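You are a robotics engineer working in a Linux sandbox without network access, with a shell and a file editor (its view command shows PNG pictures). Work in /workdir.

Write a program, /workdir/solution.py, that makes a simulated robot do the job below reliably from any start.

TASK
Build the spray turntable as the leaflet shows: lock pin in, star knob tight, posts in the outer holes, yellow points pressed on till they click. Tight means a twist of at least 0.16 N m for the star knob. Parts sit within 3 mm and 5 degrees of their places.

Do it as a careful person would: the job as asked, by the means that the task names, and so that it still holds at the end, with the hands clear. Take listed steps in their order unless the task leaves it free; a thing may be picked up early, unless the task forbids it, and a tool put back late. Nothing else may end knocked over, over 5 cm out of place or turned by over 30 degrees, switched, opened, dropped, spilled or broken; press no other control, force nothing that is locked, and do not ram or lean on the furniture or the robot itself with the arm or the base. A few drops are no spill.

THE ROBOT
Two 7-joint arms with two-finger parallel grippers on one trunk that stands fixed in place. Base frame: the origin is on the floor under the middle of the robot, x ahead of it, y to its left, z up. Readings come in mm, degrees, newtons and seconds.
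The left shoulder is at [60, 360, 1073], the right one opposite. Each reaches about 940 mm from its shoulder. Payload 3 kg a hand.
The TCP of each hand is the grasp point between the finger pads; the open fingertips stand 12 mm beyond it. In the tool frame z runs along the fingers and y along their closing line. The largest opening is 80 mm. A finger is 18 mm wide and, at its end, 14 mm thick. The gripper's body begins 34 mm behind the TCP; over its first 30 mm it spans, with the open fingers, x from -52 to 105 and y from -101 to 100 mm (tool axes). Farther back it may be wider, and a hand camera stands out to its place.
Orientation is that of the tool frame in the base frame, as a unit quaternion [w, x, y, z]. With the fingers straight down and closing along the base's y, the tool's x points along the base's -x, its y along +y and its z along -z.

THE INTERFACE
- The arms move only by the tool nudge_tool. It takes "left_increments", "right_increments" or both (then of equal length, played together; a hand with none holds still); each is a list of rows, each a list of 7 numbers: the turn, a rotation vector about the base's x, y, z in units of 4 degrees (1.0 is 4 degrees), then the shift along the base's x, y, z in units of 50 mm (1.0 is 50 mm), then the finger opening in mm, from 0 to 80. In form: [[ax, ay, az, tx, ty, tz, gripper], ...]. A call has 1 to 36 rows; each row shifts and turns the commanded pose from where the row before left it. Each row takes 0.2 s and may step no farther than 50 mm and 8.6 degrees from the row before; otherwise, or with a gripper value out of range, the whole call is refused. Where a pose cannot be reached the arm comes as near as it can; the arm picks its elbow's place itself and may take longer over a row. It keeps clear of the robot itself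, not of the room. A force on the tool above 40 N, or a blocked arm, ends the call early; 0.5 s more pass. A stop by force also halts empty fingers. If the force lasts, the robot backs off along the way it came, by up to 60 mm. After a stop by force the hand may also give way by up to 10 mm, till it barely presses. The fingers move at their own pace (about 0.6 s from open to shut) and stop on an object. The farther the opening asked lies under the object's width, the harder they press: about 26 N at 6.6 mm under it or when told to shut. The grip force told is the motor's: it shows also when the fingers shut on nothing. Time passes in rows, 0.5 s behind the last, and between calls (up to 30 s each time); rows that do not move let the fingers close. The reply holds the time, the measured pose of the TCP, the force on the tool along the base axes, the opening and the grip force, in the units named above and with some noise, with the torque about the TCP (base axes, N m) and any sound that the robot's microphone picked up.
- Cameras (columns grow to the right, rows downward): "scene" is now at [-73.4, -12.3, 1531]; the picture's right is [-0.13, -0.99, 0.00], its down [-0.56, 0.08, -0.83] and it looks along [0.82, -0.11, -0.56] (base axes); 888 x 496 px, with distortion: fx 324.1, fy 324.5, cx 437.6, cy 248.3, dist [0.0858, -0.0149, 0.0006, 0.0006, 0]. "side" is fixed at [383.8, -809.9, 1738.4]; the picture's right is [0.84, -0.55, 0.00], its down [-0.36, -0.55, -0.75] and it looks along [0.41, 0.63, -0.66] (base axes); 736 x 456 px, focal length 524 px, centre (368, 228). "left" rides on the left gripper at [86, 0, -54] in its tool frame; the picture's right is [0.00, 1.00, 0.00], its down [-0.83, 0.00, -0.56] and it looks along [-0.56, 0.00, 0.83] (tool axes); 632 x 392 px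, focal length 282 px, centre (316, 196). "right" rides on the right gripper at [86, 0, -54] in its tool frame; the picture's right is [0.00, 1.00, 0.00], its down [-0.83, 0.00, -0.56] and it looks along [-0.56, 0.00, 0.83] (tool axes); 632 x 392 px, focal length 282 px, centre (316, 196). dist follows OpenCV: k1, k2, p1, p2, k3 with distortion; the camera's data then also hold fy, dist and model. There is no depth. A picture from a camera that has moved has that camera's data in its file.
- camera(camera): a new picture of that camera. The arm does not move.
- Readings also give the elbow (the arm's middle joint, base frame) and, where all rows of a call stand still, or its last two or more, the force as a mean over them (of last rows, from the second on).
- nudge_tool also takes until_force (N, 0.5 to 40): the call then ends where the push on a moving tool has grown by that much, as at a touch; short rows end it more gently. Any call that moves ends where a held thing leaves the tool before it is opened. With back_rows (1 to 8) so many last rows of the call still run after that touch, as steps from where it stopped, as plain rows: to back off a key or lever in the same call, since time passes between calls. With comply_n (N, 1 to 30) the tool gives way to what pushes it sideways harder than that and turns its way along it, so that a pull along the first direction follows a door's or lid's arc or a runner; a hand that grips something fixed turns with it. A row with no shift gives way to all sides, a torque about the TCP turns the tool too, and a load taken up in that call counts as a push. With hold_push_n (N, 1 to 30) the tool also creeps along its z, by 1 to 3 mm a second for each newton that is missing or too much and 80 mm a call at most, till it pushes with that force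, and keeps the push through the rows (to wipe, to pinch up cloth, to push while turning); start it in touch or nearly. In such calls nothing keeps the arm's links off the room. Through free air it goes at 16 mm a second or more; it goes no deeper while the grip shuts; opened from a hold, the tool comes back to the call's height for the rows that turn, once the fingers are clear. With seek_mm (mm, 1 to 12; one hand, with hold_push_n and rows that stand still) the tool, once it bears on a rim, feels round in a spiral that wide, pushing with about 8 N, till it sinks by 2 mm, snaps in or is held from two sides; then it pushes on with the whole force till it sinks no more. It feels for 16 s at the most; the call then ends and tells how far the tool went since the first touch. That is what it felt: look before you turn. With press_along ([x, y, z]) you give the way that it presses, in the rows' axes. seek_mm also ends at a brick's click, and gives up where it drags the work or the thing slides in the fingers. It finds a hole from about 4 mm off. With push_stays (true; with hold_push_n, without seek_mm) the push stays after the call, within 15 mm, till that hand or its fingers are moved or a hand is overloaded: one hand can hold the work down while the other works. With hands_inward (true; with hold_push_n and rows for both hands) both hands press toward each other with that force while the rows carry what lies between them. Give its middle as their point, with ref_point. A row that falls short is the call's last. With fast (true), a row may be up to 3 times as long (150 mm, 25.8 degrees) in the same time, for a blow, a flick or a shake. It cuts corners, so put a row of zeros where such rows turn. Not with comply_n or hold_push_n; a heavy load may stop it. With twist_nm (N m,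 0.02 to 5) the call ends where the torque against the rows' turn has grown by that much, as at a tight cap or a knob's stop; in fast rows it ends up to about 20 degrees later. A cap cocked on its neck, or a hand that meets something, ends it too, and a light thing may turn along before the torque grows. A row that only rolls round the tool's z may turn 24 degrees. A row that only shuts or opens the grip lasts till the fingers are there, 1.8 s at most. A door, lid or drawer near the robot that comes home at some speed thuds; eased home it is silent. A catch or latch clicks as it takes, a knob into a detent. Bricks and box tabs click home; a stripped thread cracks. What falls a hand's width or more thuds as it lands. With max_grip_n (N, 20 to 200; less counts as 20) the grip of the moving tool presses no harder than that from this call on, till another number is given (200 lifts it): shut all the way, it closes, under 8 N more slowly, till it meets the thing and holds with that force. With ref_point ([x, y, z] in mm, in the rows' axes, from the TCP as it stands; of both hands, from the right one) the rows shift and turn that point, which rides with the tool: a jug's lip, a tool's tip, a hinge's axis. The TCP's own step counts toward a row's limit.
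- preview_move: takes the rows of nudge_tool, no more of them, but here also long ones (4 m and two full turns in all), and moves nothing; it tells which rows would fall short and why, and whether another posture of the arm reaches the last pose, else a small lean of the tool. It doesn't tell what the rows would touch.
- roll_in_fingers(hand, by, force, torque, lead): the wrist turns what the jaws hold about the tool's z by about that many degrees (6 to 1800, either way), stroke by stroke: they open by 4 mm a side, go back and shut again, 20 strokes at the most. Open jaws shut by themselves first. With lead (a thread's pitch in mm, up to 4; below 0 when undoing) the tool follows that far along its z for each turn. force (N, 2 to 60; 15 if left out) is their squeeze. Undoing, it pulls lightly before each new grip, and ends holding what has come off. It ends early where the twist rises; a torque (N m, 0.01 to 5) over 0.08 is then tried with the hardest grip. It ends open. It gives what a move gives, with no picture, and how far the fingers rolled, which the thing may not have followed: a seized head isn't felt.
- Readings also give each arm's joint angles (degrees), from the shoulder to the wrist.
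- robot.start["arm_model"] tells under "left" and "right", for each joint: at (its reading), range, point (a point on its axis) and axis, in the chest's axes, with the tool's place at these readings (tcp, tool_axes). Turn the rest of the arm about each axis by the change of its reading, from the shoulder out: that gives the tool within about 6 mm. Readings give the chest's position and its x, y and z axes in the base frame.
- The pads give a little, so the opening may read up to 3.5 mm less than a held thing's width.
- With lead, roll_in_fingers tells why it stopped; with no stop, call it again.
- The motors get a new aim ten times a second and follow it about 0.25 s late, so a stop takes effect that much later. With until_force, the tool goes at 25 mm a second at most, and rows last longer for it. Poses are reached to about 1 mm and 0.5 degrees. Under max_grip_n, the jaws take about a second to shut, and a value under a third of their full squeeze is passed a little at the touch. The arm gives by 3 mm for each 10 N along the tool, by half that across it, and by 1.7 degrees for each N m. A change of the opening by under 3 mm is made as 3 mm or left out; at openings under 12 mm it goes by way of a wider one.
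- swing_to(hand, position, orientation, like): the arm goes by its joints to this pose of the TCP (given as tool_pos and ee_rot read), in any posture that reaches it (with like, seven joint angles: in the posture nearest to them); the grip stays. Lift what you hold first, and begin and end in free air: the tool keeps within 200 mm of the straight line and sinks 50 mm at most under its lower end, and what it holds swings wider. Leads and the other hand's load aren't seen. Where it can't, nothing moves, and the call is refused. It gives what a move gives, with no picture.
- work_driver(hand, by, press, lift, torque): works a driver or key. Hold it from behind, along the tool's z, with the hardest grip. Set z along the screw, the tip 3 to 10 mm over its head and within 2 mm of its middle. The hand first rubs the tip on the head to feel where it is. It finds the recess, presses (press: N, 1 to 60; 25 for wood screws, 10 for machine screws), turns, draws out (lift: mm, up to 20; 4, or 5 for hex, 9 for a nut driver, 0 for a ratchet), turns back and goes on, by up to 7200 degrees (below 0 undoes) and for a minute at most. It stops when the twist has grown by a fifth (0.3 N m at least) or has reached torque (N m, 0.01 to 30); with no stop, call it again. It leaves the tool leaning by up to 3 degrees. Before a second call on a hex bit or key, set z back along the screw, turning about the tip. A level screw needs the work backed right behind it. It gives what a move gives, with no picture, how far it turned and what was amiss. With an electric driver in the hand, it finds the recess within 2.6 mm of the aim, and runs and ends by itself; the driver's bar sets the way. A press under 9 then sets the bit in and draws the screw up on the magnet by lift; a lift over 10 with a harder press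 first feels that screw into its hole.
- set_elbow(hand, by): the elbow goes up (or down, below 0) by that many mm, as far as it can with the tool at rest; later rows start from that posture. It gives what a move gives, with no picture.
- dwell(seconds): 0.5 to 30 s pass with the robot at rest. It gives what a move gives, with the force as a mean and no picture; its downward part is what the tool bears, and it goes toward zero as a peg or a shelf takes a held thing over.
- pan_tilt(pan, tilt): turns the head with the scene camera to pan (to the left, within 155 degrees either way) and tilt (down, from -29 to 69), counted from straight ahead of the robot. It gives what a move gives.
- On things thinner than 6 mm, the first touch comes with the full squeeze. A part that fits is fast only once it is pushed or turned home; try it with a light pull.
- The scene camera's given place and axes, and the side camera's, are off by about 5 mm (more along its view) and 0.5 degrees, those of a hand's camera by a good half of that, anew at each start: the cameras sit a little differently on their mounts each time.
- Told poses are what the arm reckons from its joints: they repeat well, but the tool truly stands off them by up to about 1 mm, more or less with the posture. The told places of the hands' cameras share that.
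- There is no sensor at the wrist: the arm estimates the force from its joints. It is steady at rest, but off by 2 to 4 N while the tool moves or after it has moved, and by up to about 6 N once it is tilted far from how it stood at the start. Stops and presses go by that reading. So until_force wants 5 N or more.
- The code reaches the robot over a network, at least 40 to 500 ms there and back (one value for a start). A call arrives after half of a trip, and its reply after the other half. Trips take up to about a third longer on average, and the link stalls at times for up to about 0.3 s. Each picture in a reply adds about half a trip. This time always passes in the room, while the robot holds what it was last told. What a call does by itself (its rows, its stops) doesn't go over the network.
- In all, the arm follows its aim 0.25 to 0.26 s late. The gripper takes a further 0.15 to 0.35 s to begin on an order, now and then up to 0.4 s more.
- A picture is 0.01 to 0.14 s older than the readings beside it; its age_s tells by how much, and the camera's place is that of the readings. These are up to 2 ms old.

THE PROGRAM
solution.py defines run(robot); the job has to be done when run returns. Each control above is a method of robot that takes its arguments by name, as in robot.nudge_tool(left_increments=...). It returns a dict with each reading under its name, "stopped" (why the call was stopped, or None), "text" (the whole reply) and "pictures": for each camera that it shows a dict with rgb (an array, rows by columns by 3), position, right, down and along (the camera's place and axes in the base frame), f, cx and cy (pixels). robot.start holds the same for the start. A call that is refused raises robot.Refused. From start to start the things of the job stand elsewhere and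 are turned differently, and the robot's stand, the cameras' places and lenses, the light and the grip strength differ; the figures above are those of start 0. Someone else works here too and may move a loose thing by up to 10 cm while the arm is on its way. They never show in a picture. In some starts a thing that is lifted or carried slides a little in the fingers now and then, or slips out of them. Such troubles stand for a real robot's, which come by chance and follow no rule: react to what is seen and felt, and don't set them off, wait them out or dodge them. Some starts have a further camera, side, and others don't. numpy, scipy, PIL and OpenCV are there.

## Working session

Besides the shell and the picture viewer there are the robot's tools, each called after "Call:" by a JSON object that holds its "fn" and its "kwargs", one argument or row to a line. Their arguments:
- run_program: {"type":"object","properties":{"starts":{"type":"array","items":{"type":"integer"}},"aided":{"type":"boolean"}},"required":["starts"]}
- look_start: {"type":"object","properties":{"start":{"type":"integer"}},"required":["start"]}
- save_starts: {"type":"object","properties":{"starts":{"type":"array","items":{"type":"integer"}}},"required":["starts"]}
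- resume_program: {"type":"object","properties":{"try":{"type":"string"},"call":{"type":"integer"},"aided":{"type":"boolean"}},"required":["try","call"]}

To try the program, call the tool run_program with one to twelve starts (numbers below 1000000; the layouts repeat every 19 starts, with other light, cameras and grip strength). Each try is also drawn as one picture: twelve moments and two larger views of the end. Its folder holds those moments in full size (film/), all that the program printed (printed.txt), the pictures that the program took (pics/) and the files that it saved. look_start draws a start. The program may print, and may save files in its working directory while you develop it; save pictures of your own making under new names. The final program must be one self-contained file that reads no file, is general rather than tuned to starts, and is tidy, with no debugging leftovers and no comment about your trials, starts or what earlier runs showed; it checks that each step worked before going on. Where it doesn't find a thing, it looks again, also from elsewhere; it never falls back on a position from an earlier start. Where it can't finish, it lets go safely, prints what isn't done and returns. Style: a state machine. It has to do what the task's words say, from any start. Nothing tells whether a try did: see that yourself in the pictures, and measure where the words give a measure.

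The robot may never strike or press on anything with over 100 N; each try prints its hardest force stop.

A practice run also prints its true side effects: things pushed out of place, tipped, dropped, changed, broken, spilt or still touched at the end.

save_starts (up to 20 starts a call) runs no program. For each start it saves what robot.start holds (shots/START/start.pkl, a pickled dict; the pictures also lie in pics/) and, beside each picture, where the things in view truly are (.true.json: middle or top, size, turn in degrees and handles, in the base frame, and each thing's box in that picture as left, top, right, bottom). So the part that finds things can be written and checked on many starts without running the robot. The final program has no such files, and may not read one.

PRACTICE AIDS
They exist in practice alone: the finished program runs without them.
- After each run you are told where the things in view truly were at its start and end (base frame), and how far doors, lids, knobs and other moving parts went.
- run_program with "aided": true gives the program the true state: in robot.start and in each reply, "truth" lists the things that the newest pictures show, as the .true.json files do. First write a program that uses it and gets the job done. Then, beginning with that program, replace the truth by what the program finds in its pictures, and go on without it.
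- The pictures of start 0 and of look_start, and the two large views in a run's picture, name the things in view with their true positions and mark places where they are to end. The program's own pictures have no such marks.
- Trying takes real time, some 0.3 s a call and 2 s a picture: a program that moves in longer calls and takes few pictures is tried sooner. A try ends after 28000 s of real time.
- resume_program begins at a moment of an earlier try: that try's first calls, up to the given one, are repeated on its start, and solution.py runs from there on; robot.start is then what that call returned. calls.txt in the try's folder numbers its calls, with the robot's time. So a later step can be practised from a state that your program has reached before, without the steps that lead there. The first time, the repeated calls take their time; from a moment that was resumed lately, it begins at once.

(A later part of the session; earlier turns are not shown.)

```bash
cd /workdir && cat src/47_search.py; cat dev/tail.py; cat dev/build.py; cat dev/log.sh
```

```text
# ----------------------------------------------------------------------------
# Searching the bench for loose parts, however they lie
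# ----------------------------------------------------------------------------

@dataclass
class Find:
    score: float
    pose: np.ndarray
    on_stand: bool = False


@functools.lru_cache(maxsize=None)
def probes(kind, on_stand):
    """Points just under a part's skin, counted from its middle, at which its colour should show."""
    points = kind.shape.skin(-1.0, 2.0 if kind.size < 50 else 5.0)
    points = points[~kind.shape.contains(points, -1.6)]
    if on_stand:
        points = points[points[:, 2] + kind.raised > kind.stand.corners()[:, 2].max()]
    return np.float32(np.random.default_rng(0).permutation(points)[:140] - kind.middle)


def on_board(points):
    """1 on the board, and less off it, where other things stand about."""
    x, y = points[..., 0], np.abs(points[..., 1])
    return np.clip(1 - np.max([BOARD_X[0] + 20 - x, x - BOARD_X[1] + 20, y - BOARD_Y[1] + 10], axis=0) / 60, 0.65, 1)


class Sheet:
    """A picture with its colours counted from the board's, and the height of what is known to stand in it."""

    def __init__(self, view, bench):
        self.view, self.bench = view, bench
        self.to_camera = np.float32(inverse(view.pose) @ bench)
        self.tops = np.full(view.size[::-1], -99, np.float32)
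        self.taken = np.zeros(view.size[::-1], bool)
        self.blind = cv2.dilate(np.uint8(view.silhouette(view.blind, view.pose)), np.ones((5, 5))) > 0
        self.blind |= view.silhouette(LEAFLET, bench)
        colours = colours_of(view)
        bare = view.silhouette(Shape().box((BOARD_X[0] + 10, 120), BOARD_Y, (-1, 0)), bench)
        bare &= ~self.blind & ~view.silhouette(Shape().round([(100, 0), (100, 50)]), bench)
        self.colours = colours - np.median(colours[bare if bare.any() else ~self.blind], axis=0)
        self.likeness = None

    def cover(self, shape, pose):
        for solid in shape.solids:
            piece = Shape().solid(*solid)
            inside = self.view.silhouette(piece, pose)
            self.tops[inside] = np.maximum(self.tops[inside], carry(inverse(self.bench) @ pose, solid[2])[:, 2].max())

    def tint(self, colour, known):
        """Marks where the colour shows, apart from known things that show it too."""
        low, high = np.array(COLOURS[colour], np.float32).T
        margins = np.minimum(self.colours - low, high - self.colours) / np.float32([0.15, 0.04, 0.05])
        self.likeness = np.clip(0.5 + margins, 0, 1).prod(2)
        for shape, pose in known:
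            inside = self.view.silhouette(shape, pose)
            if inside.any() and self.likeness[inside].mean() > 0.25:
                self.likeness[cv2.dilate(np.uint8(inside), np.ones((3, 3))) > 0] = 0

    def spill(self, shape, pose):
        """The colour's values just outside a shape's outline."""
        inside = np.uint8(self.view.silhouette(shape, pose))
        border = cv2.dilate(inside, np.ones((13, 13))) > cv2.dilate(inside, np.ones((5, 5)))
        return self.likeness[border & ~self.blind]

    def read(self, points, image):
        """The image's values at points in the base's frame, and whether the points are in sight."""
        pixels = self.view.pixels(points @ self.to_camera[:3, :3].T + self.to_camera[:3, 3])
        column, row = np.moveaxis(np.clip(pixels + 0.5, 0, self.view.size - 1).astype(int), -1, 0)
        values = image[row, column]
        hidden = self.blind[row, column] | (self.tops[row, column] > points[..., 2] + 3) & (values < 0.5)
        return values, self.view.inside(pixels, 0) & ~hidden


class Search:
    """Finds parts by their colour in several pictures, and then by their edges."""
    SURE, LIKELY = 0.45, 0.3
    LEVELS = (8, 20, 34, 48, 64, 82, 100, 120)
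    FREE = (3, 3, 3, 5, 5, 5)

    def __init__(self, views, bench, known):
        self.bench, self.known = bench, []
        self.sheets = [Sheet(view, bench) for view in views]
        self.random = np.random.default_rng(0)
        x, y = np.arange(BOARD_X[0] - 50, BOARD_X[1] + 80, 4), np.arange(BOARD_Y[0] - 120, BOARD_Y[1] + 120, 4)
        cells = np.float32(np.stack(np.meshgrid(x, y, self.LEVELS), -1).reshape(-1, 3))
        self.cells = cells[Room(bench, known, fenced=False).over(carry(bench, cells)) > -4]
        for thing in known:
            self.know(*thing)

    def know(self, shape, pose):
        self.known.append((shape, pose))
        for sheet in self.sheets if shape is not LEAFLET else ():
            sheet.cover(shape, pose)

    def tint(self, kind):
        alikes = [other.shape for other in KINDS if other.colour in LOOK_ALIKE[kind.colour]]
        alikes += [other.stand for other in KINDS if "beech" in LOOK_ALIKE[kind.colour]]
        for sheet in self.sheets:
            sheet.tint(kind.colour, [thing for thing in self.known if thing[0] in alikes])

    def spots(self, kind):
        """Points of the base's frame that show the part's colour from all sides, the likeliest first."""
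        total, count = 0, 0.4
        for sheet in self.sheets:
            size = round(kind.width * (2 if kind is PLATTER else 0.7))
            near, far = (cv2.blur(sheet.likeness, (side, side)) for side in (size, 4 * size))
            values, seen = sheet.read(self.cells, np.maximum(near - 0.8 * far, 0))
            total, count = total + np.sqrt(values) * seen, count + seen
        strength = (total / count) ** 2 * (count > 1) * on_board(self.cells) ** 2 * (1 - self.cells[:, 2] / 400)
        while strength.max() > 0.07:
            spot = self.cells[strength.argmax()]
            yield spot
            strength[np.linalg.norm((self.cells - spot) * (1, 1, 0.3), axis=1) < max(kind.width, 0.6 * kind.size)] = 0

    def shows(self, point):
        """Whether two pictures show a point of the robot's frame, and its surroundings, in the open."""
        around = carry(inverse(self.bench), point) + [(0, 0, 5), (20, 0, 5), (-20, 0, 5), (0, 20, 5), (0, -20, 5)]
        return sum(sheet.read(around, sheet.tops * 0)[1].all() for sheet in self.sheets) > 1

    def best_sheets(self, points):
        seeing = [sheet for sheet in self.sheets if sheet.read(points, sheet.likeness)[1].mean() > 0.4]
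        return sorted(seeing, key=lambda sheet: np.linalg.norm(carry(sheet.to_camera, points.mean(0))))[:3]

    @staticmethod
    def fill(sheets, points):
        """How much of each set of points shows the colour."""
        total, count = 0.0, 0.15 * points.shape[-2]
        for sheet in sheets:
            values, seen = sheet.read(points, sheet.likeness)
            total, count = total + (values * seen).sum(-1), count + seen.sum(-1)
        return total / count

    def climb(self, sheets, kind, poses, spread, on_stand):
        """Lets poses in the base's frame wander to where the part's colour is; returns the best few."""
        points = probes(kind, on_stand)
        poses = np.array(poses) @ shift(*kind.middle)
        for scale in np.geomspace(1, 0.1, 14):
            steps = self.random.normal(size=(len(poses), 14, 6)) * spread * scale
            steps[:, 0] = 0
            tried = np.repeat(poses[:, None], 14, 1)
            turns_ = Rotation.from_rotvec(steps[..., 3:].reshape(-1, 3), degrees=True).as_matrix()
            tried[..., :3, :3] = turns_.reshape(-1, 14, 3, 3) @ tried[..., :3, :3]
            tried[..., :3, 3] += steps[..., :3]
            placed = points @ np.float32(tried[..., :3, :3]).swapaxes(-1, -2) + np.float32(tried[..., None, :3, 3])
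            sunk = np.maximum(-placed[..., 2].min(-1), 0)
            fills = self.fill(sheets, placed) * on_board(placed[..., ::10, :]).mean(-1) - sunk / 20
            poses, fills = tried[np.arange(len(poses)), fills.argmax(1)], fills.max(1)
            keep = np.argsort(-fills)[:len(poses) if scale > 0.5 else 10]
            poses, fills = poses[keep], fills[keep]
        best = []
        for pose, fill in zip(poses @ shift(*-kind.middle), fills):
            if all(not alike(kind, pose, other, 6, 25) for _, other in best):
                best.append((fill, pose))
        return best[:2]

    def judge(self, sheets, kind, pose, on_stand=False, free=False, doubts=True):
        """Fits a pose in the robot's frame to the edges, and scores it by edges and colour."""
        views = [sheet.view for sheet in sheets]
        around = self.known + ([(kind.stand, raised(pose, -kind.raised))] if on_stand else [])
        spread = self.FREE if free else LEVEL
        pose, share = refine(views, kind.shape, pose, spread, around, reaches=(8, 5, 3, 2))
        if doubts and 0.15 < share < 0.6:
            pose, share = refine(views, kind.shape, pose, spread, around, None, (5, 3, 2), grid((-5, 0, 5), (-5, 0, 5)))
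        if doubts and len(kind.doubts) > 1 and share > 0.15:
            pose, _ = refine(views, kind.shape, pose, (3, 0.01, 0.01, 0.01, 0.01, 4), around, pose, (5, 3), kind.doubts)
            pose, share = refine(views, kind.shape, pose, spread, around, reaches=(4, 3, 2))
        middle = pose @ shift(*kind.middle)
        skin, shown = carry(middle, probes(kind, False)), carry(inverse(self.bench) @ middle, probes(kind, on_stand))
        fill = self.fill(sheets, shown)
        in_sight = np.any([sheet.read(shown, sheet.likeness)[1] for sheet in sheets], axis=0).mean()
        spill = np.concatenate([sheet.spill(kind.shape, pose) for sheet in sheets] + [[0]]).mean()
        others = merged(thing for thing in self.known if thing[0] is not kind.stand)
        borne = not free or skin[:, 2].min() < self.bench[2, 3] + 5 or merged(self.known).contains(skin, 6).any()
        score = share * min(1.0, fill / 0.5) * min(1.0, 1.15 - spill, 0.25 + in_sight) * on_board(shown).mean()
        score *= (others.contains(skin, -2).mean() < 0.15) * (1 if borne else 0.6)
        return Find(score, pose, on_stand)

    def examine(self, kind, spot, free):
        """The best account of a coloured spot: a part on its stand or lying on the board, or else in any pose."""
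        sheets, long = self.best_sheets(spot[None]), kind.size > 100
        swing = 600 / max(kind.size, 25)
        judged, best = [], Find(0.0, SAME)

        def centred(pose, point, slide=0.0):
            return shift(*(point - carry(pose, kind.middle + (slide * kind.size, 0, 0))) * (1, 1, free)) @ pose

        def starts(attitudes):
            for attitude, slide in itertools.product(attitudes, (-0.7, -0.35, 0, 0.35, 0.7) if long else (0,)):
                upright = abs(attitude[2, 2]) > 0.99
                for yaw in range(0, 180, 15) if long else (0,) if upright else range(0, 360, 45):
                    yield centred(turn(z=yaw) @ attitude, spot, slide)

        def better(pose, on_stand, as_handed_out):
            if best.score > 0.62 and not free or any(alike(kind, pose, other, 2, 8) for other in judged):
                return best
            judged.append(pose)
            found = self.judge(sheets, kind, self.bench @ pose, on_stand, free)
            found.score *= 1 if as_handed_out else 0.85
            return max(best, found, key=lambda find: find.score)

        if free:
            attitudes = kind.rests if kind.size > 50 else [turn(x=lean) for lean in range(0, 181, 45)]
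            families = [([attitude], (6, 6, 9, swing, swing, swing), False) for attitude in attitudes]
        else:
            families = [([shift(z=kind.raised)], (8, 8, 0, 0, 0, 0), True)] if kind.stand else []
            families += [([rest], (8, 8, 0, 0, 0, swing), False) for rest in kind.rests]
        guesses = [(*guess, on_stand, i == 0 and not free) for i, (attitudes, spread, on_stand) in enumerate(families)
                   if sheets for guess in self.climb(sheets, kind, list(starts(attitudes)), np.array(spread), on_stand)]
        for fill, *guess in guesses:
            if fill > max(0.2, 0.75 * max(other[0] for other in guesses)):
                best = better(*guess)
        if not free and not best.on_stand and best.score > 0.2:
            lying = inverse(self.bench) @ best.pose
            for rest, yaw in itertools.product(kind.rests, (yaw_of(lying), yaw_of(lying) + 180)):
                pose = centred(turn(z=yaw) @ rest, carry(lying, kind.middle))
                best = better(pose, False, rest is kind.rests[0] and not kind.stand)
        return best

    def accept(self, kind, find):
        self.know(kind.shape, find.pose)
        if find.on_stand:
            self.know(kind.stand, raised(find.pose, -kind.raised))

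    def near(self, kind, pose, free=False, doubts=False):
        self.tint(kind)
        sheets = self.best_sheets(carry(inverse(self.bench) @ pose, probes(kind, False) + kind.middle))
        return self.judge(sheets, kind, pose, free=free, doubts=doubts) if sheets else Find(0.0, pose)

    def confirm(self, kind, pose):
        """The part near a pose where it was before, or None."""
        found = self.near(kind, pose)
        return found if found.score > self.SURE else None

    def at_seat(self, kind, seat):
        """The part in a seat or askew on it, as a list of one find or none; it counts as known from then on."""
        seated, askew = (self.near(kind, seat, free, kind is KNOB) for free in (False, True))
        found = seated if seated.score > 0.85 * askew.score else askew
        if found.score < self.LIKELY:
            return []
        self.accept(kind, found)
        return [found]

    def find(self, kind, count):
        """Up to count finds; they count as known from then on."""
        finds, unsure = [], []
        for free in (False, True):
            tried, most = [], 3 - len(finds)
            while len(finds) < count and len(tried) < most + len(finds):
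                self.tint(kind)
                spots = (spot for spot in self.spots(kind) if all(gap(shift(*spot), old) > 15 for old in tried))
                spot = next(spots, None)
                if spot is None:
                    break
                tried.append(shift(*spot))
                found = self.examine(kind, spot, free)
                (finds if found.score > self.SURE else unsure).append(found)
                if found.score > self.SURE:
                    self.accept(kind, found)
        for found in sorted(unsure, key=lambda find: -find.score):
            apart = all(not alike(kind, found.pose, other.pose, kind.width, 180) for other in finds)
            if len(finds) < count and found.score > self.LIKELY and apart:
                finds.append(found)
                self.accept(kind, found)
        return finds


# ======== development harness ========
import pickle, time as _time, os as _os
np.set_printoptions(precision=2, suppress=True, linewidth=200)
import builtins as _b
_LOG = open('log.txt', 'w')
def print(*a, **k):
    _b.print(*a, file=_LOG, flush=True)
    if a and isinstance(a[0], str) and not a[0].startswith((' ', '[', 'done')): _b.print(str(a[0])[:70])
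_open = Arm.open
def _op(self, o):
    t = self.reading('wrist_torque')[2]; _open(self, o)
    if getattr(self.robot, 'state', '') == 'tighten': print('  stroke to w%.1f z%.1f twist %.2f' % (self.width, self.tool[2, 3], self.reading('wrist_torque')[2] - t))
Arm.open = _op
DEBUG = []
_examine = Search.examine
def _ex(self, kind, spot, free):
    f = _examine(self, kind, spot, free); DEBUG.append((kind.name, spot, f)); return f
Search.examine = _ex
_KNOWN = ('time', 'left_', 'right_', 'chest', 'head pan', 'left joints', 'right joints', 'truth')
MOST_PICS = 250
Job.MOST_TROUBLES = 10
class _Spy:
    def __init__(s, robot): s.r = robot; s.start = robot.start; s.Refused = robot.Refused; s.n = 0; s.truth = robot.start.get('truth'); s.job = None; s.t = 0; s.pics = 0
    def __getattr__(s, name):
        f = getattr(s.r, name)
        def call(**kw):
            rep = f(**kw); s.n += 1
            s.t = rep.get('time', s.t)
            if rep.get('truth'): s.truth = rep['truth']
            if name == 'camera':
                p = dict(rep['pictures'][kw['camera']]); p['rgb'] = cv2.imencode('.png', p['rgb'])[1]
                j = s.job; a = j.arm
                pickle.dump({'pic': p, 'truth': rep.get('truth'), 'mount': a and a.mount, 'width': a and a.width, 'held': j.held, 'kind': j.part and j.part.kind.name, 'state': s.state, 'step': j.step and j.step.name,
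                             'parts': [(q.kind.name, q.pose) for q in j.parts], 'part': j.parts.index(j.part) if j.part in j.parts else None}, open('v%03d.pkl' % s.n, 'wb'))
                print('      pic', s.n); s.pics += 1
                if s.pics == MOST_PICS: raise GiveUp('dev: too many pictures')
            elif name != 'preview_move':
                extra = [l for l in rep['text'].split('\n') if l and not l.startswith(_KNOWN) and not l.startswith('stops so far')]
                for h in ('left', 'right'):
                    q = np.array(rep.get(h + '_joint angles', [0] * 7))
                    if (h + '_increments' in kw or kw.get('hand') == h) and (np.abs(q[[0, 2, 4]]).max() > 140 or name == 'swing_to'): print('      JOINTS #%d' % s.n, name, h, q.round())
                if extra:
                    h = 'left' if 'left_increments' in kw or kw.get('hand') == 'left' else 'right'
                    print('      #%d' % s.n, [k for k in kw if 'incr' not in k], [e[:170] for e in extra], rep[h + '_tool_pos'], rep[h + '_contact_force'])
            return rep
        return call
_NAMES = {'roller': 'nylon roller', 'bushing': 'bronze bushing', 'platter': 'platter', 'lock pin': 'lock pin', 'long arm': 'long arm', 'short arm': 'short arm', 'washer': 'thick washer', 'star knob': 'star knob', 'post': 'riser post', 'point': 'cone point'}
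def _err(spy, kind, pose):
    if not spy.truth: return ''
    c = carry(pose, kind.middle); T = [t for t in spy.truth if t['name'] == _NAMES.get(kind.name)]
    if not T: return 'err ?'
    t = min(T, key=lambda t: np.linalg.norm(c - t['centre']))
    return 'err %s tilt %s' % (c - t['centre'], t.get('tilt'))
def _vec(T): return np.r_[T[:3, 3], np.degrees(Rotation.from_matrix(T[:3, :3]).as_rotvec())]
def _wrap_state(name):
    f = getattr(Job, name)
    def g(self, *a, **k):
        spy = self.robot; spy.state = name; t0 = _time.process_time()
        if name in ('choose', 'survey'): _dump(self, name)
        old = list(self.parts)
        r = f(self, *a, **k)
        msg = ''
        if name == 'survey':
            msg = '\n' + '\n'.join('    %s %s lean %.0f %s' % (p.kind.name, carry(inverse(self.base.pose) @ p.pose, p.kind.middle), lean_of(p.pose), _err(spy, p.kind, p.pose)) for p in self.parts if p.host is None and p not in old)
            msg += '\n  SEARCH ' + '; '.join('%s %.2f' % (n, f.score) for n, _, f in DEBUG) + ' missing ' + str([k.name for k in KINDS if self.missing(k)]); DEBUG.clear()
            msg += '\n    base %s yaw %.2f ' % (self.base.pose[:3, 3], yaw_of(self.base.pose)) + ' '.join('%s %s' % (a.name, _vec(a.mount)) for a in self.arms if a.mount is not None)
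        if name == 'choose' and self.part is not None and r == self.approach:
            m = self.move; d = lambda T: 'yaw %.0f lean %.0f' % (yaw_and_lean(T)[0], np.linalg.norm(yaw_and_lean(T)[1]))
            msg = '== %s: %s cost %.1f grip %s %s -> %s mounting %s' % (self.step.name, m.arm.name, m.cost, m.grip.pose[:3, 3], d(m.source @ m.grip.pose), d(m.goal @ m.grip.pose), bool(m.step))
        if name == 'approach': msg = _err(spy, self.part.kind, self.part.pose)
        if name == 'grasp': msg = 'w %.1f gf %.0f q %s' % (self.arm.width, self.arm.reading('gripper_force'), self.arm.reading('joint angles').round())
        if name in ('align', 'insert') and self.held is not None:
            msg = 'inhand %s seat %s' % (_vec(self.held @ self.move.grip.pose), self.seat[:3, 3] - self.step.place[:3, 3])
            if name == 'insert': msg += ' at %s q %s' % ((self.arm.tool @ self.held)[:3, 3] - self.goal[:3, 3], self.arm.reading('joint angles').round())
        print('[%d t%.0f c%.1f] %s %s' % (spy.n, spy.t, _time.process_time() - t0, name, msg))
        return r
    g.__name__ = name
    setattr(Job, name, g)
for _n in STATES: _wrap_state(_n)
_refine = refine
def refine(views, shape, pose, spread, *a, **k):
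    r = _refine(views, shape, pose, spread, *a, **k)
    import sys
    who = sys._getframe(1).f_code.co_name
    if who in ('sight_host', 'sight_held', 'approach', 'verify', 'inspect'):
        D = r[0] @ inverse(pose); print('      %s q%.2f d %s r %s' % (who, r[1], r[0][:3, 3] - pose[:3, 3], _vec(D)[3:]))
    return r
def _dump(j, name):
    idx = lambda p: None if p is None else j.parts.index(p)
    pickle.dump({'parts': [(p.kind.name, p.local, idx(p.host)) for p in j.parts], 'steps': [idx(s.part) for s in j.steps], 'stands': [(next((k.name for k in KINDS if k.stand is s), None), p) for s, p in j.stands], 'flags': [(s.begun, s.threaded) for s in j.steps],
                 'arms': [(a.mount, 0) for a in j.arms], 'arm': j.arm and j.arms.index(j.arm), 'surveys': j.surveys, 'state': name, 'spot': j.spot, 'step': j.step and j.steps.index(j.step), 'secured': [s.secured for s in j.steps]}, open('%s%03d.pkl' % ('s' if name == 'choose' else 'u', j.robot.n), 'wb'))
def _load(j, f):
    d = pickle.load(open(f, 'rb')); K = {k.name: k for k in KINDS + (BASE,)}
    j.parts = [Part(K[n], l) for n, l, _ in d['parts']]
    for p, (_, _, h) in zip(j.parts, d['parts']): p.host = None if h is None else j.parts[h]
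    j.base = j.parts[0]; j.steps = leaflet_steps(j.base)
    for s, i in zip(j.steps, d['steps']): s.part = None if i is None else j.parts[i]
    j.stands = [(K[n].stand if n else CHOCKS, p) for n, p in d['stands']]
    for a, (m, fee) in zip(j.arms, d['arms']): a.mount = m
    j.workers = [a for a in j.arms if a.mount is not None]
    for s, f in zip(j.steps, d.get('flags', ())): s.begun, s.threaded = f
    j.arm = None if d['arm'] is None else j.arms[d['arm']]; j.surveys = d['surveys']; j.spot = d.get('spot'); j.step = None if d.get('step') is None else j.steps[d['step']]
    for s, c in zip(j.steps, d.get('secured', ())): s.secured = c
    if j.step: j.step.begun = True
    return d.get('state', 'choose')
def run(robot):
    spy = _Spy(robot)
    if RESUME and 'arm_model' not in robot.start:
        robot.start['arm_model'] = pickle.load(open('/workdir/shots/0/start.pkl', 'rb'))['arm_model']
    job = Job(spy); spy.job = job
    if RESUME:
        job.find_base = getattr(job, _load(job, RESUME)); spy.n = int(_os.path.basename(RESUME)[1:-4])
    import io, contextlib
    job.run()
import sys,glob
# build.py final | dev [resume.pkl] [extra.py]
src='\n\n'.join(open(f).read().rstrip('\n')+'\n' for f in sorted(glob.glob('/workdir/src/*.py')))
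if sys.argv[1]=='dev':
    res=[a for a in sys.argv[2:] if a.endswith('.pkl')]
    src+="\nRESUME=%r\nSTATES=[n for n in 'find_base find_cameras survey choose approach grasp carry align insert tighten click set_down release verify inspect recover put_away drag finish'.split() if hasattr(Job,n)]\n"%('/workdir/'+res[0] if res else None)
    src+=open('/workdir/dev/tail.py').read()
    for a in sys.argv[2:]:
        if a.endswith('.py'): src+='\n'+open(a).read()
open('/workdir/solution.py','w').write(src); compile(src,'solution.py','exec'); print(len(src.splitlines()),'lines')
#!/bin/bash
# log.sh run [pattern-from] [lines] ; S=1 keeps the sight lines
F="^      pic\|stroke to\|^    base \[\|^$"; [ -z "$S" ] && F="$F\|sight_\|^      approach q\|^      verify q\|\] carry\|\] release\|\] verify"
awk -v p="${2:-.}" '$0~p{f=1} f' $(ls runs/$1/log.txt runs/$1/printed.txt 2>/dev/null | head -1) | grep -v "$F" | sed -e "s/the commanded pose now lies.*got//; s/the commanded pose is now the measured one//; s/the force on the tool changed by as much as was asked/TOUCH/; s/it sank and bears again, or is held from two sides/SANK/; s/the torque grew by the amount asked/TWIST/; s/stopped in //; s/\['hold_push_n', 'seek_mm', 'press_along'\]/SEEK/; s/\['until_force'\]//; s/tool went since the first touch//; s/ mounting True//; s/  */ /g" | cut -c1-190 | head -${3:-60}
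```

```bash
cd /workdir && cp -r src src_v4 && S=1 dev/log.sh 018_start43 "== platter" 75
```

```text
[196 t299 c0.4] choose == platter on the bushing: left cost 9.0 grip [-1.03 0. 24.82] yaw 0 lean 20 -> yaw -0 lean 20
 sight_host q0.53 d [-0.26 0.09 -0.4 ] r [0. 0. 0.1]
 approach q0.56 d [ 0.66 -0.05 0.01] r [ 0. -0. -0.08]
[202 t307 c0.5] approach 
[208 t316 c0.0] grasp w 51.9 gf 23 q [ 6. 48. 6. 64. -10. 50. 14.]
[211 t324 c0.1] carry 
 sight_held q0.63 d [0.37 0.04 1.22] r [-0.13 -0.33 -0.1 ]
 sight_held q0.63 d [0.37 0.04 1.23] r [-0.13 -0.33 -0.16]
[217 t329 c0.4] align inhand [-0.63 0.1 -1.06 0.16 -0.33 0.05] seat [-0.26 0.09 -0.4 ]
 #218 ["row 35 (left hand): TOUCH; "] [753.6, -85.2, 1053.3] [-0.9, 1.4, 0.4]
 #219 ["row 9 (left hand): TOUCH; "] [753.7, -85.1, 1052.3] [-1.4, 0.5, -3.0]
 #220 SEEK ['the left : [2.1, 0.1, -0.1]'] [755.2, -85.2, 1046.2] [-15.9, 11.3, 6.0]
 sight_held q0.69 d [0.03 0.02 0.15] r [ 0.02 -0.43 -0.02]
 sight_held q0.69 d [0.03 0.02 0.15] r [ 0.02 -0.43 -0.04]
[221 t357 c0.5] insert inhand [-0.52 0.11 -1.24 0.13 -0.75 0.07] seat [-0.26 0.09 -0.4 ] at [ 1.52 -0.32 0.94] q [ 31. 49. 7. 54. -18. 62. 38.]
[224 t362 c0.0] release 
 sight_host q0.46 d [ 0.48 0.19 -0.01] r [-0. -0. -2.46]
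 verify q0.63 d [ 0.56 -0.68 0.59] r [ 0.04 -0.15 0.01]
done: platter on the bushing
[225 t362 c0.1] verify 
[225 t362 c0.4] choose == lock pin in: right cost 7.9 grip [-1.03 0. 45.82] yaw 45 lean 20 -> yaw 45 lean 20
 approach q0.71 d [1.27 0.09 0. ] r [ 0. -0. -0.]
[232 t380 c0.3] approach 
[238 t389 c0.0] grasp w 17.1 gf 23 q [ 16. 52. 33. 59. -26. 55. -1.]
[241 t394 c0.1] carry 
 sight_held q0.72 d [-0.42 -0.11 0.1 ] r [-0.05 0.19 0. ]
 sight_host q0.38 d [-0.58 -2.32 -0.11] r [ 0. -0. -0.2]
[247 t400 c0.1] align inhand [ 0.19 0.14 -0.18 -0.09 0.17 0.03] seat [-0.76 -2.14 -0.12]
 #248 ["row 8 (right hand): TOUCH; "] [702.0, -138.7, 1076.2] [-0.6, 4.0, -0.6]
 #249 SEEK ['the right : [-3.2, 5.3, -14.1]', 'row 3 (right hand): SANK; '] [698.5, -133.6, 1061.6] [0.8, 2.0, 0.9]
 sight_held q0.75 d [-0.51 -0.74 0.55] r [-0.69 0.56 -0.01]
the lock pin stopped 16.4 mm short of its seat
[251 t416 c0.1] insert inhand [ 0.16 0.05 -0.77 -0. 1.06 0. ] seat [-0.76 -2.14 -0.12] at [-3.19 4.21 39.46] q [-22. 17. 44. 106. -5. 43. -23.]
 sight_held q0.58 d [-0.08 -0.27 0.06] r [-0.12 0.04 -0. ]
 sight_held q0.59 d [-0.14 -0.43 0.13] r [-0.15 -0.15 0. ]
 sight_host q0.16 d [-0.88 -1.4 -0.08] r [ 0. -0. 0.07]
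 sight_held q0.57 d [-0.07 -0.09 -0.01] r [-0.11 0. 0. ]
 sight_held q0.59 d [-0.04 -0.25 0.02] r [-0.24 -0.19 0. ]
 sight_host q0.38 d [-0.8 -2.28 -0.13] r [ 0. -0. -0.32]
[257 t421 c0.3] align inhand [ 0.34 0.01 -0.89 0.13 1.24 -0.05] seat [-1.09 -1.99 -0.13]
 #258 ["row 8 (right hand): TOUCH; "] [703.3, -138.1, 1075.5] [-0.6, 2.8, 0.5]
 #259 SEEK ['the right : [-1.4, 4.6, -13.7]', 'row 3 (right hand): SANK; '] [701.7, -132.7, 1061.5] [-1.0, 2.2, 0.5]
 sight_held q0.73 d [-0.18 -0.02 0.19] r [-0.14 0.12 0. ]
the lock pin stopped 16.5 mm short of its seat
[261 t432 c0.1] insert inhand [ 0.27 0.13 -1.07 0.14 1.43 -0.05] seat [-1.09 -1.99 -0.13] at [-0.09 6.04 39.82] q [-22. 18. 43. 105. -4. 42. -24.]
 sight_held q0.57 d [-0.03 -0.22 0. ] r [-0.19 0.14 0. ]
 sight_held q0.57 d [ 0.01 -0.22 -0.01] r [-0.27 0.12 0. ]
 sight_host q0.39 d [-1.02 -2.04 -0.12] r [ 0. -0. -0.23]
 sight_held q0.60 d [ 0.01 0.03 -0.02] r [-0.03 -0.02 0. ]
 sight_held q0.60 d [ 0.09 0.07 -0.04] r [-0.04 -0.09 0. ]
 sight_host q0.22 d [ 0.14 -1.07 -0.03] r [ 0. -0. -0.03]
[265 t434 c0.3] align inhand [ 0.23 0.07 -1.03 0.21 1.67 -0.08] seat [-1.23 -1.84 -0.12]
 #266 ["row 8 (right hand): TOUCH; "] [701.1, -139.7, 1075.2] [2.1, 3.1, 2.3]
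 #267 SEEK ['the right : [-3.3, 2.9, -13.8]', 'row 3 (right hand): SANK; '] [697.5, -136.8, 1061.2] [0.1, 3.1, -0.1]
 sight_held q0.74 d [-0.09 0.15 0.24] r [ 0.13 -0.07 0. ]
the lock pin stopped 16.4 mm short of its seat
[269 t450 c0.1] insert inhand [ 0.21 0.2 -1.28 0.16 1.53 -0.06] seat [-1.23 -1.84 -0.12] at [-3.63 2.1 39.64] q [-22. 16. 43. 107. -2. 41. -25.]
 sight_held q0.62 d [ 0.05 -0.14 -0.03] r [-0.07 0.1 -0. ]
 sight_held q0.63 d [ 0.1 -0.03 -0.05] r [-0.02 0.14 -0. ]
 sight_host q0.25 d [ 0.28 -1.12 -0. ] r [ 0. 0. -0.14]
 sight_held q0.58 d [ 0.09 0.09 -0.02] r [ 0.06 -0.07 -0. ]
 sight_held q0.60 d [ 0.21 0.28 -0.06] r [ 0.13 -0.08 -0. ]
 sight_host q0.36 d [-0.86 -2.16 -0.1 ] r [ 0. -0. -0.3]
[277 t456 c0.4] align inhand [ 0.15 0.06 -1.21 0.15 1.56 -0.06] seat [-1.13 -1.89 -0.1 ]
 #278 ["row 9 (right hand): TOUCH; "] [703.6, -137.1, 1075.1] [1.4, 2.6, -0.1]
 #279 SEEK ['the right : [-2.0, 3.9, -13.7]', 'row 3 (right hand): SANK; '] [701.5, -133.4, 1061.3] [1.1, 2.0, 1.6]
 sight_held q0.71 d [-0.19 -0.04 0.12] r [-0.11 0.13 -0. ]
the lock pin stopped 16.6 mm short of its seat
[281 t467 c0.1] insert inhand [ 0.13 0.15 -1.34 0.14 1.73 -0.05] seat [-1.13 -1.89 -0.1 ] at [-0.15 5.17 39.79] q [-21. 17. 42. 106. -2. 41. -25.]
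 sight_held q0.58 d [ 0.02 -0.17 -0.02] r [-0.17 0.14 -0. ]
 sight_held q0.58 d [ 0.15 -0.08 -0.06] r [-0.21 0.1 -0. ]
 sight_host q0.24 d [ 0.1 -0.76 -0.01] r [ 0. 0. -0.07]
 sight_held q0.59 d [-0.08 -0.04 -0.02] r [-0.05 0.03 0. ]
 sight_held q0.60 d [-0.06 0.01 0. ] r [ 0.05 -0.05 0. ]
 sight_host q0.24 d [ 0.46 -0.84 -0.01] r [ 0. -0. -0.11]
```

```bash
cd /workdir && for r in runs/01[5-8]_*; do n=$(basename $r); S=1 dev/log.sh $n "== platter" 30 | awk '/== lock/{exit} /SEEK|insert|TOUCH/{print} /release/{f=1} f&&/sight_host|verify q/{print}' | sed -e "s/inhand.* at / at /; s/ q \[.*//; s/\[\"row [0-9]* (.* hand): TOUCH; \"\]/T/; s/row . (.* hand): //" | tr '\n' ' ' | sed "s/^/$n: /" | cut -c1-420; echo; done | grep -v "^$"
```

```text
017_start21:  #181 T [296.0, -558.5, 1061.7] [1.0, -0.3, -5.1]  #182 T [295.9, -558.5, 1055.7] [1.5, 0.7, -4.1]  #183 SEEK ['the right : [1.6, 1.6, 0.0]', 'SANK; '] [297.8, -557.2, 1055.8] [-0.9, -1.4, -4.1] [184 t326 c0.4] insert  at [1.39 1.04 2.04]  sight_host q0.61 d [-0.03 0.04 -0.03] r [ 0. -0. 0.16]  verify q0.55 d [0.7 0.59 1.45] r [ 0.07 -0.32 -0.56] 
017_start22:  #185 SEEK ['the left : [0.8, -0.3, -0.5]', 'SANK; '] [606.1, 15.1, 1046.3] [-1.9, 1.5, -2.4] [186 t295 c0.3] insert  at [ 0.88 -0.65 1.01]  sight_host q0.56 d [-0.18 0.16 -0.02] r [-0. -0. 0.]  verify q0.55 d [ 0.89 -0.44 0.82] r [-0.16 -0.23 0.5 ] 
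017_start25:  #210 SEEK ['the left : [1.4, -0.4, -0.2]', 'SANK; '] [706.6, -85.1, 1047.1] [-2.5, 1.2, -2.1] [211 t373 c0.3] insert  at [ 1.49 -0.58 1.61]  sight_host q0.50 d [ 1.13 -0. 0.03] r [-0. -0. -0.98]  verify q0.60 d [ 0.19 -0.7 0.7 ] r [-0.04 -0.04 0.78] 
017_start26:  #207 T [655.2, -86.7, 1050.1] [-0.7, 0.0, -3.6]  #209 SEEK ['the left : [-1.7, 0.9, -0.1]', 'SANK; '] [653.8, -85.9, 1047.8] [2.8, -2.7, -4.7] [210 t375 c0.4] insert  at [-0.96 -0.18 0.93]  sight_host q0.49 d [-0.01 -0.15 0.01] r [ 0. -0. 0.02]  verify q0.54 d [-1.16 0.44 0.61] r [-0.42 -0.04 -0. ] 
017_start28:  #230 SEEK ['the left : [1.7, -0.7, -0.6]', 'SANK; '] [605.6, -85.5, 1049.0] [0.0, 0.2, -1.6] [231 t358 c0.3] insert  at [ 1.26 -0.8 1.35]  sight_host q0.56 d [ 0.09 -0.19 -0.03] r [ 0. -0. -0.91]  verify q0.56 d [ 0.73 -0.59 1.08] r [ 0.11 -0.52 0.7 ] 
017_start29:  #204 T [605.3, -135.6, 1048.7] [1.0, -0.6, -1.7]  #206 SEEK ['the left : [-1.3, 1.3, -0.2]', 'SANK; '] [603.9, -134.3, 1046.3] [1.6, -1.5, -3.4] [207 t388 c0.3] insert  at [-0.88 0.98 0.95]  sight_host q0.41 d [ 0.17 -0.25 -0.01] r [-0. -0. -0.01]  verify q0.53 d [-0.9 0.84 0.59] r [-0.43 -0.03 0.44] 
017_start30:  #304 T [750.7, -35.5, 1057.4] [-0.7, 1.5, -2.4]  #306 SEEK ['the left : [-0.4, 1.6, -1.1]', 'SANK; '] [750.5, -34.0, 1055.0] [-0.8, 3.9, -1.6] [307 t585 c0.4] insert  at [0.01 1.51 1.56]  sight_host q0.30 d [ 0.19 -0.25 -0.04] r [-0. -0. -2.29]  verify q0.56 d [-0.68 1.24 1.18] r [-0.14 -0.33 1.48] 
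017_start31:  #240 SEEK ['the left : [-1.2, 0.6, 0.0]', 'SANK; '] [704.5, -33.7, 1047.6] [2.3, -0.7, -3.1] [241 t353 c0.4] insert  at [-0.46 0.65 1.49]  sight_host q0.53 d [-0.52 -0.3 -0.03] r [ 0. -0. 0.24]  verify q0.63 d [-0.5 0.94 1.12] r [ 0.09 -0.23 -0.23] 
017_start33:  #214 SEEK ['the left : [-1.5, 1.1, -0.2]', 'SANK; '] [603.5, -133.4, 1049.8] [4.5, -2.3, -5.0] [215 t349 c0.9] insert  at [-1.39 0.95 1.51]  sight_host q0.36 d [ 0.21 0.15 -0. ] r [ 0. -0. -0.5]  verify q0.46 d [-1.04 0.97 0.94] r [-0.78 -0.33 0.26] 
017_start35:  #260 SEEK ['the left : [-1.6, 1.4, -0.2]', 'SANK; '] [654.2, 16.4, 1049.1] [0.4, -1.2, -4.1] [261 t383 c0.9] insert  at [-0.78 1.04 1.31]  sight_host q0.62 d [ 0. 0.33 -0.01] r [-0. -0. 0.]  verify q0.52 d [-0.35 1.17 1.05] r [-0.52 -0.16 -0.39] 
018_start38:  #213 SEEK ['the left : [0.5, 0.5, -0.7]'] [751.9, -84.7, 1051.2] [1.4, -3.4, 1.1] [214 t390 c0.5] insert  at [-0.19 -0.07 0.82]  sight_host q0.43 d [ 0.46 -0.26 0.01] r [-0. -0. -1.79]  verify q0.64 d [-0.61 0.04 0.26] r [ 0.07 -0.23 -2.7 ] 
018_start39:  #211 SEEK ['the left : [1.0, 0.5, -0.3]'] [605.9, -35.0, 1046.5] [-10.3, 1.4, 4.6] [212 t396 c0.5] insert  at [1.18 0.38 1.2 ]  sight_host q0.61 d [ 0.78 -0.13 -0.02] r [-0. 0. 0.]  verify q0.57 d [0.87 0.45 0.86] r [-0.41 -0.13 3.42] 
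018_start40:  #210 T [297.0, -558.5, 1050.3] [0.9, -0.2, -2.2]  #211 SEEK ['the right : [1.1, 1.4, -0.4]', 'SANK; '] [298.5, -557.3, 1049.7] [-2.3, -5.0, -5.4] [212 t432 c0.5] insert  at [1.26 0.65 0.94]  sight_host q0.58 d [-0.16 0.14 -0.04] r [ 0. -0. 0.26]  verify q0.54 d [0.9 0.72 0.77] r [ 0.5 -0.26 -0.57] 
018_start43:  #218 T [753.6, -85.2, 1053.3] [-0.9, 1.4, 0.4]  #219 T [753.7, -85.1, 1052.3] [-1.4, 0.5, -3.0]  #220 SEEK ['the left : [2.1, 0.1, -0.1]'] [755.2, -85.2, 1046.2] [-15.9, 11.3, 6.0] [221 t357 c0.5] insert  at [ 1.52 -0.32 0.94]  sight_host q0.46 d [ 0.48 0.19 -0.01] r [-0. -0. -2.46]  verify q0.63 d [ 0.56 -0.68 0.59] r [ 0.04 -0.15 0.01] 
018_start44:  #209 SEEK ['the left : [1.3, -0.4, -0.2]', 'SANK; '] [703.4, -85.1, 1052.1] [-0.5, 1.5, 0.0] [210 t368 c0.5] insert  at [ 1.25 -0.06 1.14]  sight_host q0.54 d [-0.22 0.32 -0.05] r [-0. -0. -1.91]  verify q0.63 d [ 0.58 -0.1 0.43] r [-0.03 -0.35 1.82] 
018_start49:  #208 SEEK ['the left : [0.7, -0.3, 0.1]', 'SANK; '] [753.2, -35.8, 1051.7] [-3.3, 2.3, -2.8] [209 t345 c0.5] insert  at [ 0.95 -0.4 1.11]  sight_host q0.47 d [-0.2 -0.81 -0.04] r [-0. -0. 0.11]  verify q0.62 d [ 1.04 -0.51 0.66] r [-0.08 -0.16 -0.7 ] 
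018_start51:  #209 T [750.8, -36.5, 1057.7] [1.1, 0.4, -0.7]  #211 SEEK ['the left : [-0.8, 1.1, -1.0]', 'SANK; '] [749.8, -35.2, 1055.2] [2.6, -1.6, -1.5] [212 t362 c0.5] insert  at [-1. 1.72 1.28]  sight_host q0.48 d [-0.77 -0.65 -0.02] r [-0. -0. 0.4]  verify q0.70 d [-1.14 0.92 1.08] r [-0.1 -0.33 -0.42] 
018_start52:  #234 SEEK ['the left : [-1.3, 1.2, -0.1]', 'SANK; '] [603.7, -133.9, 1052.8] [2.2, -2.5, -3.7] [235 t401 c0.5] insert  at [-1.24 0.93 0.91]  sight_host q0.49 d [-0.02 -0.13 0.02] r [ 0. -0. -0.]  verify q0.54 d [-1.27 0.96 0.59] r [-0.52 -0.23 -0.13] 
018_start54:  #197 T [655.5, 16.4, 1055.7] [0.2, 0.1, -2.9]  #198 T [655.0, 16.6, 1053.2] [-1.0, -0.7, -6.3]  #199 SEEK ['the left : [0.5, 0.3, -3.7]'] [655.4, 16.8, 1048.4] [-0.3, -4.9, 1.3] [200 t363 c0.5] insert  at [0.86 0.73 1.04]  sight_host q0.43 d [ 0.43 0.13 -0.03] r [-0. -0. 0.]  verify q0.53 d [0.37 1.74 0.36] r [-0.6 0.26 0.86] 
018_start55:  #208 T [654.8, -86.2, 1048.4] [1.1, 0.7, -0.5]  #210 SEEK ['the left : [-1.4, 0.7, -1.1]', 'SANK; '] [653.6, -86.0, 1045.9] [2.7, -0.6, -2.4] [211 t354 c0.5] insert  at [-1.2 -0.2 1.21]  sight_host q0.24 d [-0.4 -0.02 -0. ] r [ 0. -0. -0.]  verify q0.56 d [-1.49 0.43 0.85] r [-0.41 0.04 1.15] 
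```

```bash
cd /workdir && awk '/== washer/{f=1} f' runs/018_start43/log.txt | grep -v "^      pic" | sed -e "s/the commanded pose now lies.*got//; s/the commanded pose is now the measured one//; s/the force on the tool changed by as much as was asked/TOUCH/; s/it sank and bears again, or is held from two sides/SANK/; s/the torque grew by the amount asked/TWIST/; s/stopped in //; s/\['hold_push_n', 'seek_mm', 'press_along'\]/SEEK/; s/\['until_force'\]//; s/tool went since the first touch//; s/  */ /g" | cut -c1-170 | head -90
```

```text
[494 t821 c0.2] choose == washer on the spindle: left cost 12.8 grip [0. 0. 9.7] yaw -15 lean 20 -> yaw -30 lean 20 mounting True
 approach q0.70 d [0.04 0.12 0. ] r [-0. -0. -0.01]
[499 t833 c0.2] approach 
[506 t843 c0.0] grasp w 27.9 gf 23 q [ 10. 21. -0. 108. 3. 31. -8.]
[509 t849 c0.1] carry 
 sight_held q0.73 d [0.01 0.05 0.18] r [-0.06 0.01 -0. ]
 sight_host q0.75 d [0.63 0.15 0.01] r [-0. 0. 0.]
[515 t854 c0.1] align inhand [-0.04 0.06 -0.17 0.05 -0.02 -0.02] seat [0.63 0.15 0.01]
 sight_held q0.64 d [0.04 0.16 0.03] r [0.02 0.08 0. ]
 sight_held q0.65 d [-1.16 0.71 0.42] r [-0.03 0.35 0. ]
[517 t856 c0.1] insert inhand [-0.02 0.22 -0.21 0.07 0.06 -0.03] seat [0.63 0.15 0.01] at [-0.3 0.08 0.41] q [30. 44. 6. 58. -6. 58. 5.]
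[520 t860 c0.0] release 
 sight_host q0.56 d [ 0.53 -0.18 0.01] r [ 0. -0. 0.]
 verify q0.67 d [-0.19 -0.03 0.31] r [-0.73 -0.71 -0. ]
done: washer on the spindle
[521 t860 c0.1] verify 
[521 t860 c0.5] choose == star knob tight: left cost 6.6 grip [ 0. 0. 20.] yaw -30 lean 20 -> yaw -0 lean 20 mounting True
 approach q0.67 d [-0.64 0.59 0. ] r [-0. -0. 0.23]
[524 t865 c0.2] approach 
[529 t873 c0.0] grasp w 34.8 gf 24 q [ 8. 24. 6. 104. 5. 33. -20.]
[532 t878 c0.1] carry 
 sight_held q0.62 d [-0.04 -0.04 0.35] r [-0.06 -0.65 0. ]
 sight_held q0.71 d [ 0.07 -0.06 0.15] r [-0.22 -1.98 -0.06]
 sight_host q0.46 d [ 0.2 0.18 -0.08] r [-0. -0. -1.35]
[538 t884 c0.2] align inhand [ 0.14 -0.02 -0.42 0.06 -0.65 -0.02] seat [ 0.2 0.18 -0.08]
 #539 ["row 9 (left hand): TOUCH; "] [754.9, -84.5, 1090.6] [0.4, 0.6, 4.1]
 sight_held q0.63 d [-0.02 0.1 -0.1 ] r [-0.06 -0.95 -0.01]
 sight_held q0.72 d [-0.23 0.1 -0.21] r [-0.1 -2.19 -0.08]
[540 t886 c0.2] insert inhand [ 1.15 0.08 -0.53 0.12 -2.85 0.04] seat [ 0.2 0.18 -0.08] at [-0.88 0.31 0.63] q [ 35. 49. -1. 47. -10. 68. 36.]
 stroke to w49.5 z1090.3 twist -0.06
 stroke to w49.5 z1090.6 twist -0.02
 stroke to w49.5 z1090.6 twist 0.01
 stroke to w49.5 z1090.5 twist -0.01
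 stroke to w49.5 z1090.9 twist 0.00
 stroke to w49.5 z1090.3 twist -0.01
 stroke to w49.5 z1090.1 twist 0.01
 stroke to w49.5 z1090.5 twist 0.01
 stroke to w49.5 z1090.1 twist -0.03
 stroke to w49.5 z1090.2 twist -0.02
 stroke to w49.5 z1090.4 twist 0.02
 stroke to w50.4 z1091.0 twist -0.02
 stroke to w49.5 z1090.5 twist -0.01
 stroke to w49.8 z1090.7 twist 0.01
 stroke to w50.1 z1090.8 twist 0.01
 stroke to w50.4 z1090.1 twist -0.01
 stroke to w49.8 z1090.8 twist -0.03
 stroke to w50.1 z1090.6 twist -0.06
 stroke to w50.1 z1090.5 twist -0.07
 stroke to w50.1 z1090.4 twist 0.00
 stroke to w50.1 z1090.1 twist -0.02
 stroke to w50.1 z1090.6 twist 0.00
 stroke to w49.8 z1090.2 twist -0.05
 stroke to w50.4 z1090.2 twist -0.08
 stroke to w49.8 z1090.6 twist -0.05
 stroke to w50.4 z1090.0 twist -0.06
 stroke to w50.4 z1090.6 twist -0.05
 stroke to w50.1 z1090.8 twist -0.06
 stroke to w50.4 z1090.2 twist -0.09
 stroke to w49.8 z1090.6 twist -0.03
 stroke to w50.4 z1090.8 twist -0.05
 stroke to w50.1 z1090.7 twist -0.10
 stroke to w50.4 z1090.7 twist -0.06
 stroke to w49.8 z1091.3 twist -0.08
 stroke to w50.4 z1090.4 twist -0.04
 stroke to w49.8 z1090.4 twist -0.04
 stroke to w49.8 z1089.3 twist -0.10
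 stroke to w50.4 z1090.0 twist -0.12
 stroke to w49.8 z1090.6 twist -0.10
 stroke to w50.1 z1089.6 twist -0.11
 stroke to w50.1 z1089.2 twist -0.03
 stroke to w49.5 z1090.7 twist -0.17
 stroke to w50.4 z1090.6 twist -0.11
 stroke to w50.4 z1090.6 twist -0.11
 stroke to w50.1 z1090.4 twist -0.08
 stroke to w50.4 z1090.5 twist -0.08
 stroke to w49.8 z1090.7 twist -0.15
 stroke to w49.8 z1090.5 twist -0.11
 stroke to w49.8 z1090.0 twist -0.19
 stroke to w49.5 z1090.7 twist -0.12
 stroke to w50.1 z1090.4 twist -0.17
 stroke to w50.4 z1090.4 twist -0.16
 stroke to w49.8 z1090.7 twist -0.02
 stroke to w50.1 z1090.4 twist -0.11
 stroke to w50.1 z1090.9 twist -0.09
 stroke to w50.4 z1090.8 twist -0.17
 stroke to w49.8 z1090.6 twist -0.11
 stroke to w50.1 z1090.6 twist -0.18
 stroke to w50.1 z1091.2 twist -0.20
 stroke to w50.1 z1090.4 twist -0.18
 stroke to w50.1 z1090.7 twist -0.22
```

```bash
cd /workdir && awk '/== star knob/{f=1} f' runs/018_start44/log.txt | grep -v "^      pic" | sed -e "s/the commanded pose now lies.*got//; s/the commanded pose is now the measured one//; s/the force on the tool changed by as much as was asked/TOUCH/; s/it sank and bears again, or is held from two sides/SANK/; s/the torque grew by the amount asked/TWIST/; s/stopped in //; s/\['hold_push_n', 'seek_mm', 'press_along'\]/SEEK/; s/\['until_force'\]//; s/tool went since the first touch//; s/  */ /g" | cut -c1-170 | head -45
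```

```text
[318 t556 c0.6] choose == star knob tight: left cost 3.5 grip [ 0. 0. 23.] yaw -30 lean 20 -> yaw -0 lean 20 mounting True
 approach q0.63 d [-0.98 0.91 0. ] r [-0. -0. -0.04]
[321 t562 c0.2] approach 
[328 t573 c0.0] grasp w 33.8 gf 42 q [ -4. 16. 20. 116. -1. 29. -15.]
[331 t578 c0.1] carry 
 sight_held q0.60 d [-0.8 0.14 0.1 ] r [ 0.05 -0.02 0. ]
 sight_held q0.72 d [-0.7 0.14 -0.18] r [ 0.07 -1.76 -0.09]
 sight_host q0.56 d [ 0.51 0.58 -0.07] r [-0. -0. 0.12]
[337 t585 c0.2] align inhand [ 1.38 0.12 -0.31 -0.04 -1.76 0.1 ] seat [ 0.51 0.58 -0.07]
 #338 ["row 9 (left hand): TOUCH; "] [707.1, -84.2, 1097.6] [0.6, 1.3, 2.2]
 #339 SEEK ['the left : [-2.3, -0.9, -3.2]', 'row 3 (left hand): SANK; '] [704.6, -85.1, 1094.6] [-0.6, -2.0, 0.9]
 sight_held q0.61 d [-0.23 0. 0.45] r [ 0.04 -0. -0. ]
 sight_held q0.74 d [ 0.74 0.05 -0.03] r [ 0.17 -1.87 -0.05]
[340 t593 c0.2] insert inhand [ 1.41 0.1 -0.27 -0.16 -3.62 0.2 ] seat [ 0.51 0.58 -0.07] at [-1.87 -0.35 0.75] q [ 28. 37. 13. 67. -21. 64. 46.]
 stroke to w49.8 z1094.5 twist 0.06
 stroke to w50.2 z1094.2 twist 0.03
 stroke to w49.8 z1094.2 twist -0.02
 stroke to w49.8 z1094.2 twist -0.10
 stroke to w49.8 z1093.8 twist -0.01
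 stroke to w49.8 z1094.4 twist -0.06
 stroke to w49.8 z1094.1 twist 0.01
 stroke to w49.8 z1093.9 twist -0.09
 stroke to w49.8 z1094.1 twist 0.17
 stroke to w49.8 z1094.4 twist -0.01
 stroke to w49.8 z1094.0 twist 0.00
 stroke to w49.8 z1093.8 twist -0.18
 stroke to w49.8 z1094.6 twist -0.05
 stroke to w49.8 z1093.9 twist -0.04
 stroke to w49.8 z1094.0 twist 0.08
 stroke to w49.8 z1093.9 twist 0.02
 stroke to w49.8 z1094.2 twist 0.08
 stroke to w49.8 z1094.4 twist -0.01
 stroke to w49.8 z1094.3 twist -0.10
 stroke to w49.8 z1094.3 twist -0.03
 stroke to w49.8 z1093.8 twist 0.03
 stroke to w49.8 z1093.8 twist -0.02
 stroke to w49.8 z1093.8 twist 0.02
 stroke to w49.8 z1093.7 twist -0.03
 stroke to w49.8 z1093.7 twist -0.23
 stroke to w49.8 z1094.2 twist -0.06
 stroke to w49.8 z1093.8 twist 0.02
 stroke to w49.8 z1094.4 twist -0.07
 stroke to w49.8 z1093.8 twist -0.04
 stroke to w49.8 z1093.6 twist -0.08
 stroke to w49.8 z1093.7 twist -0.03
```

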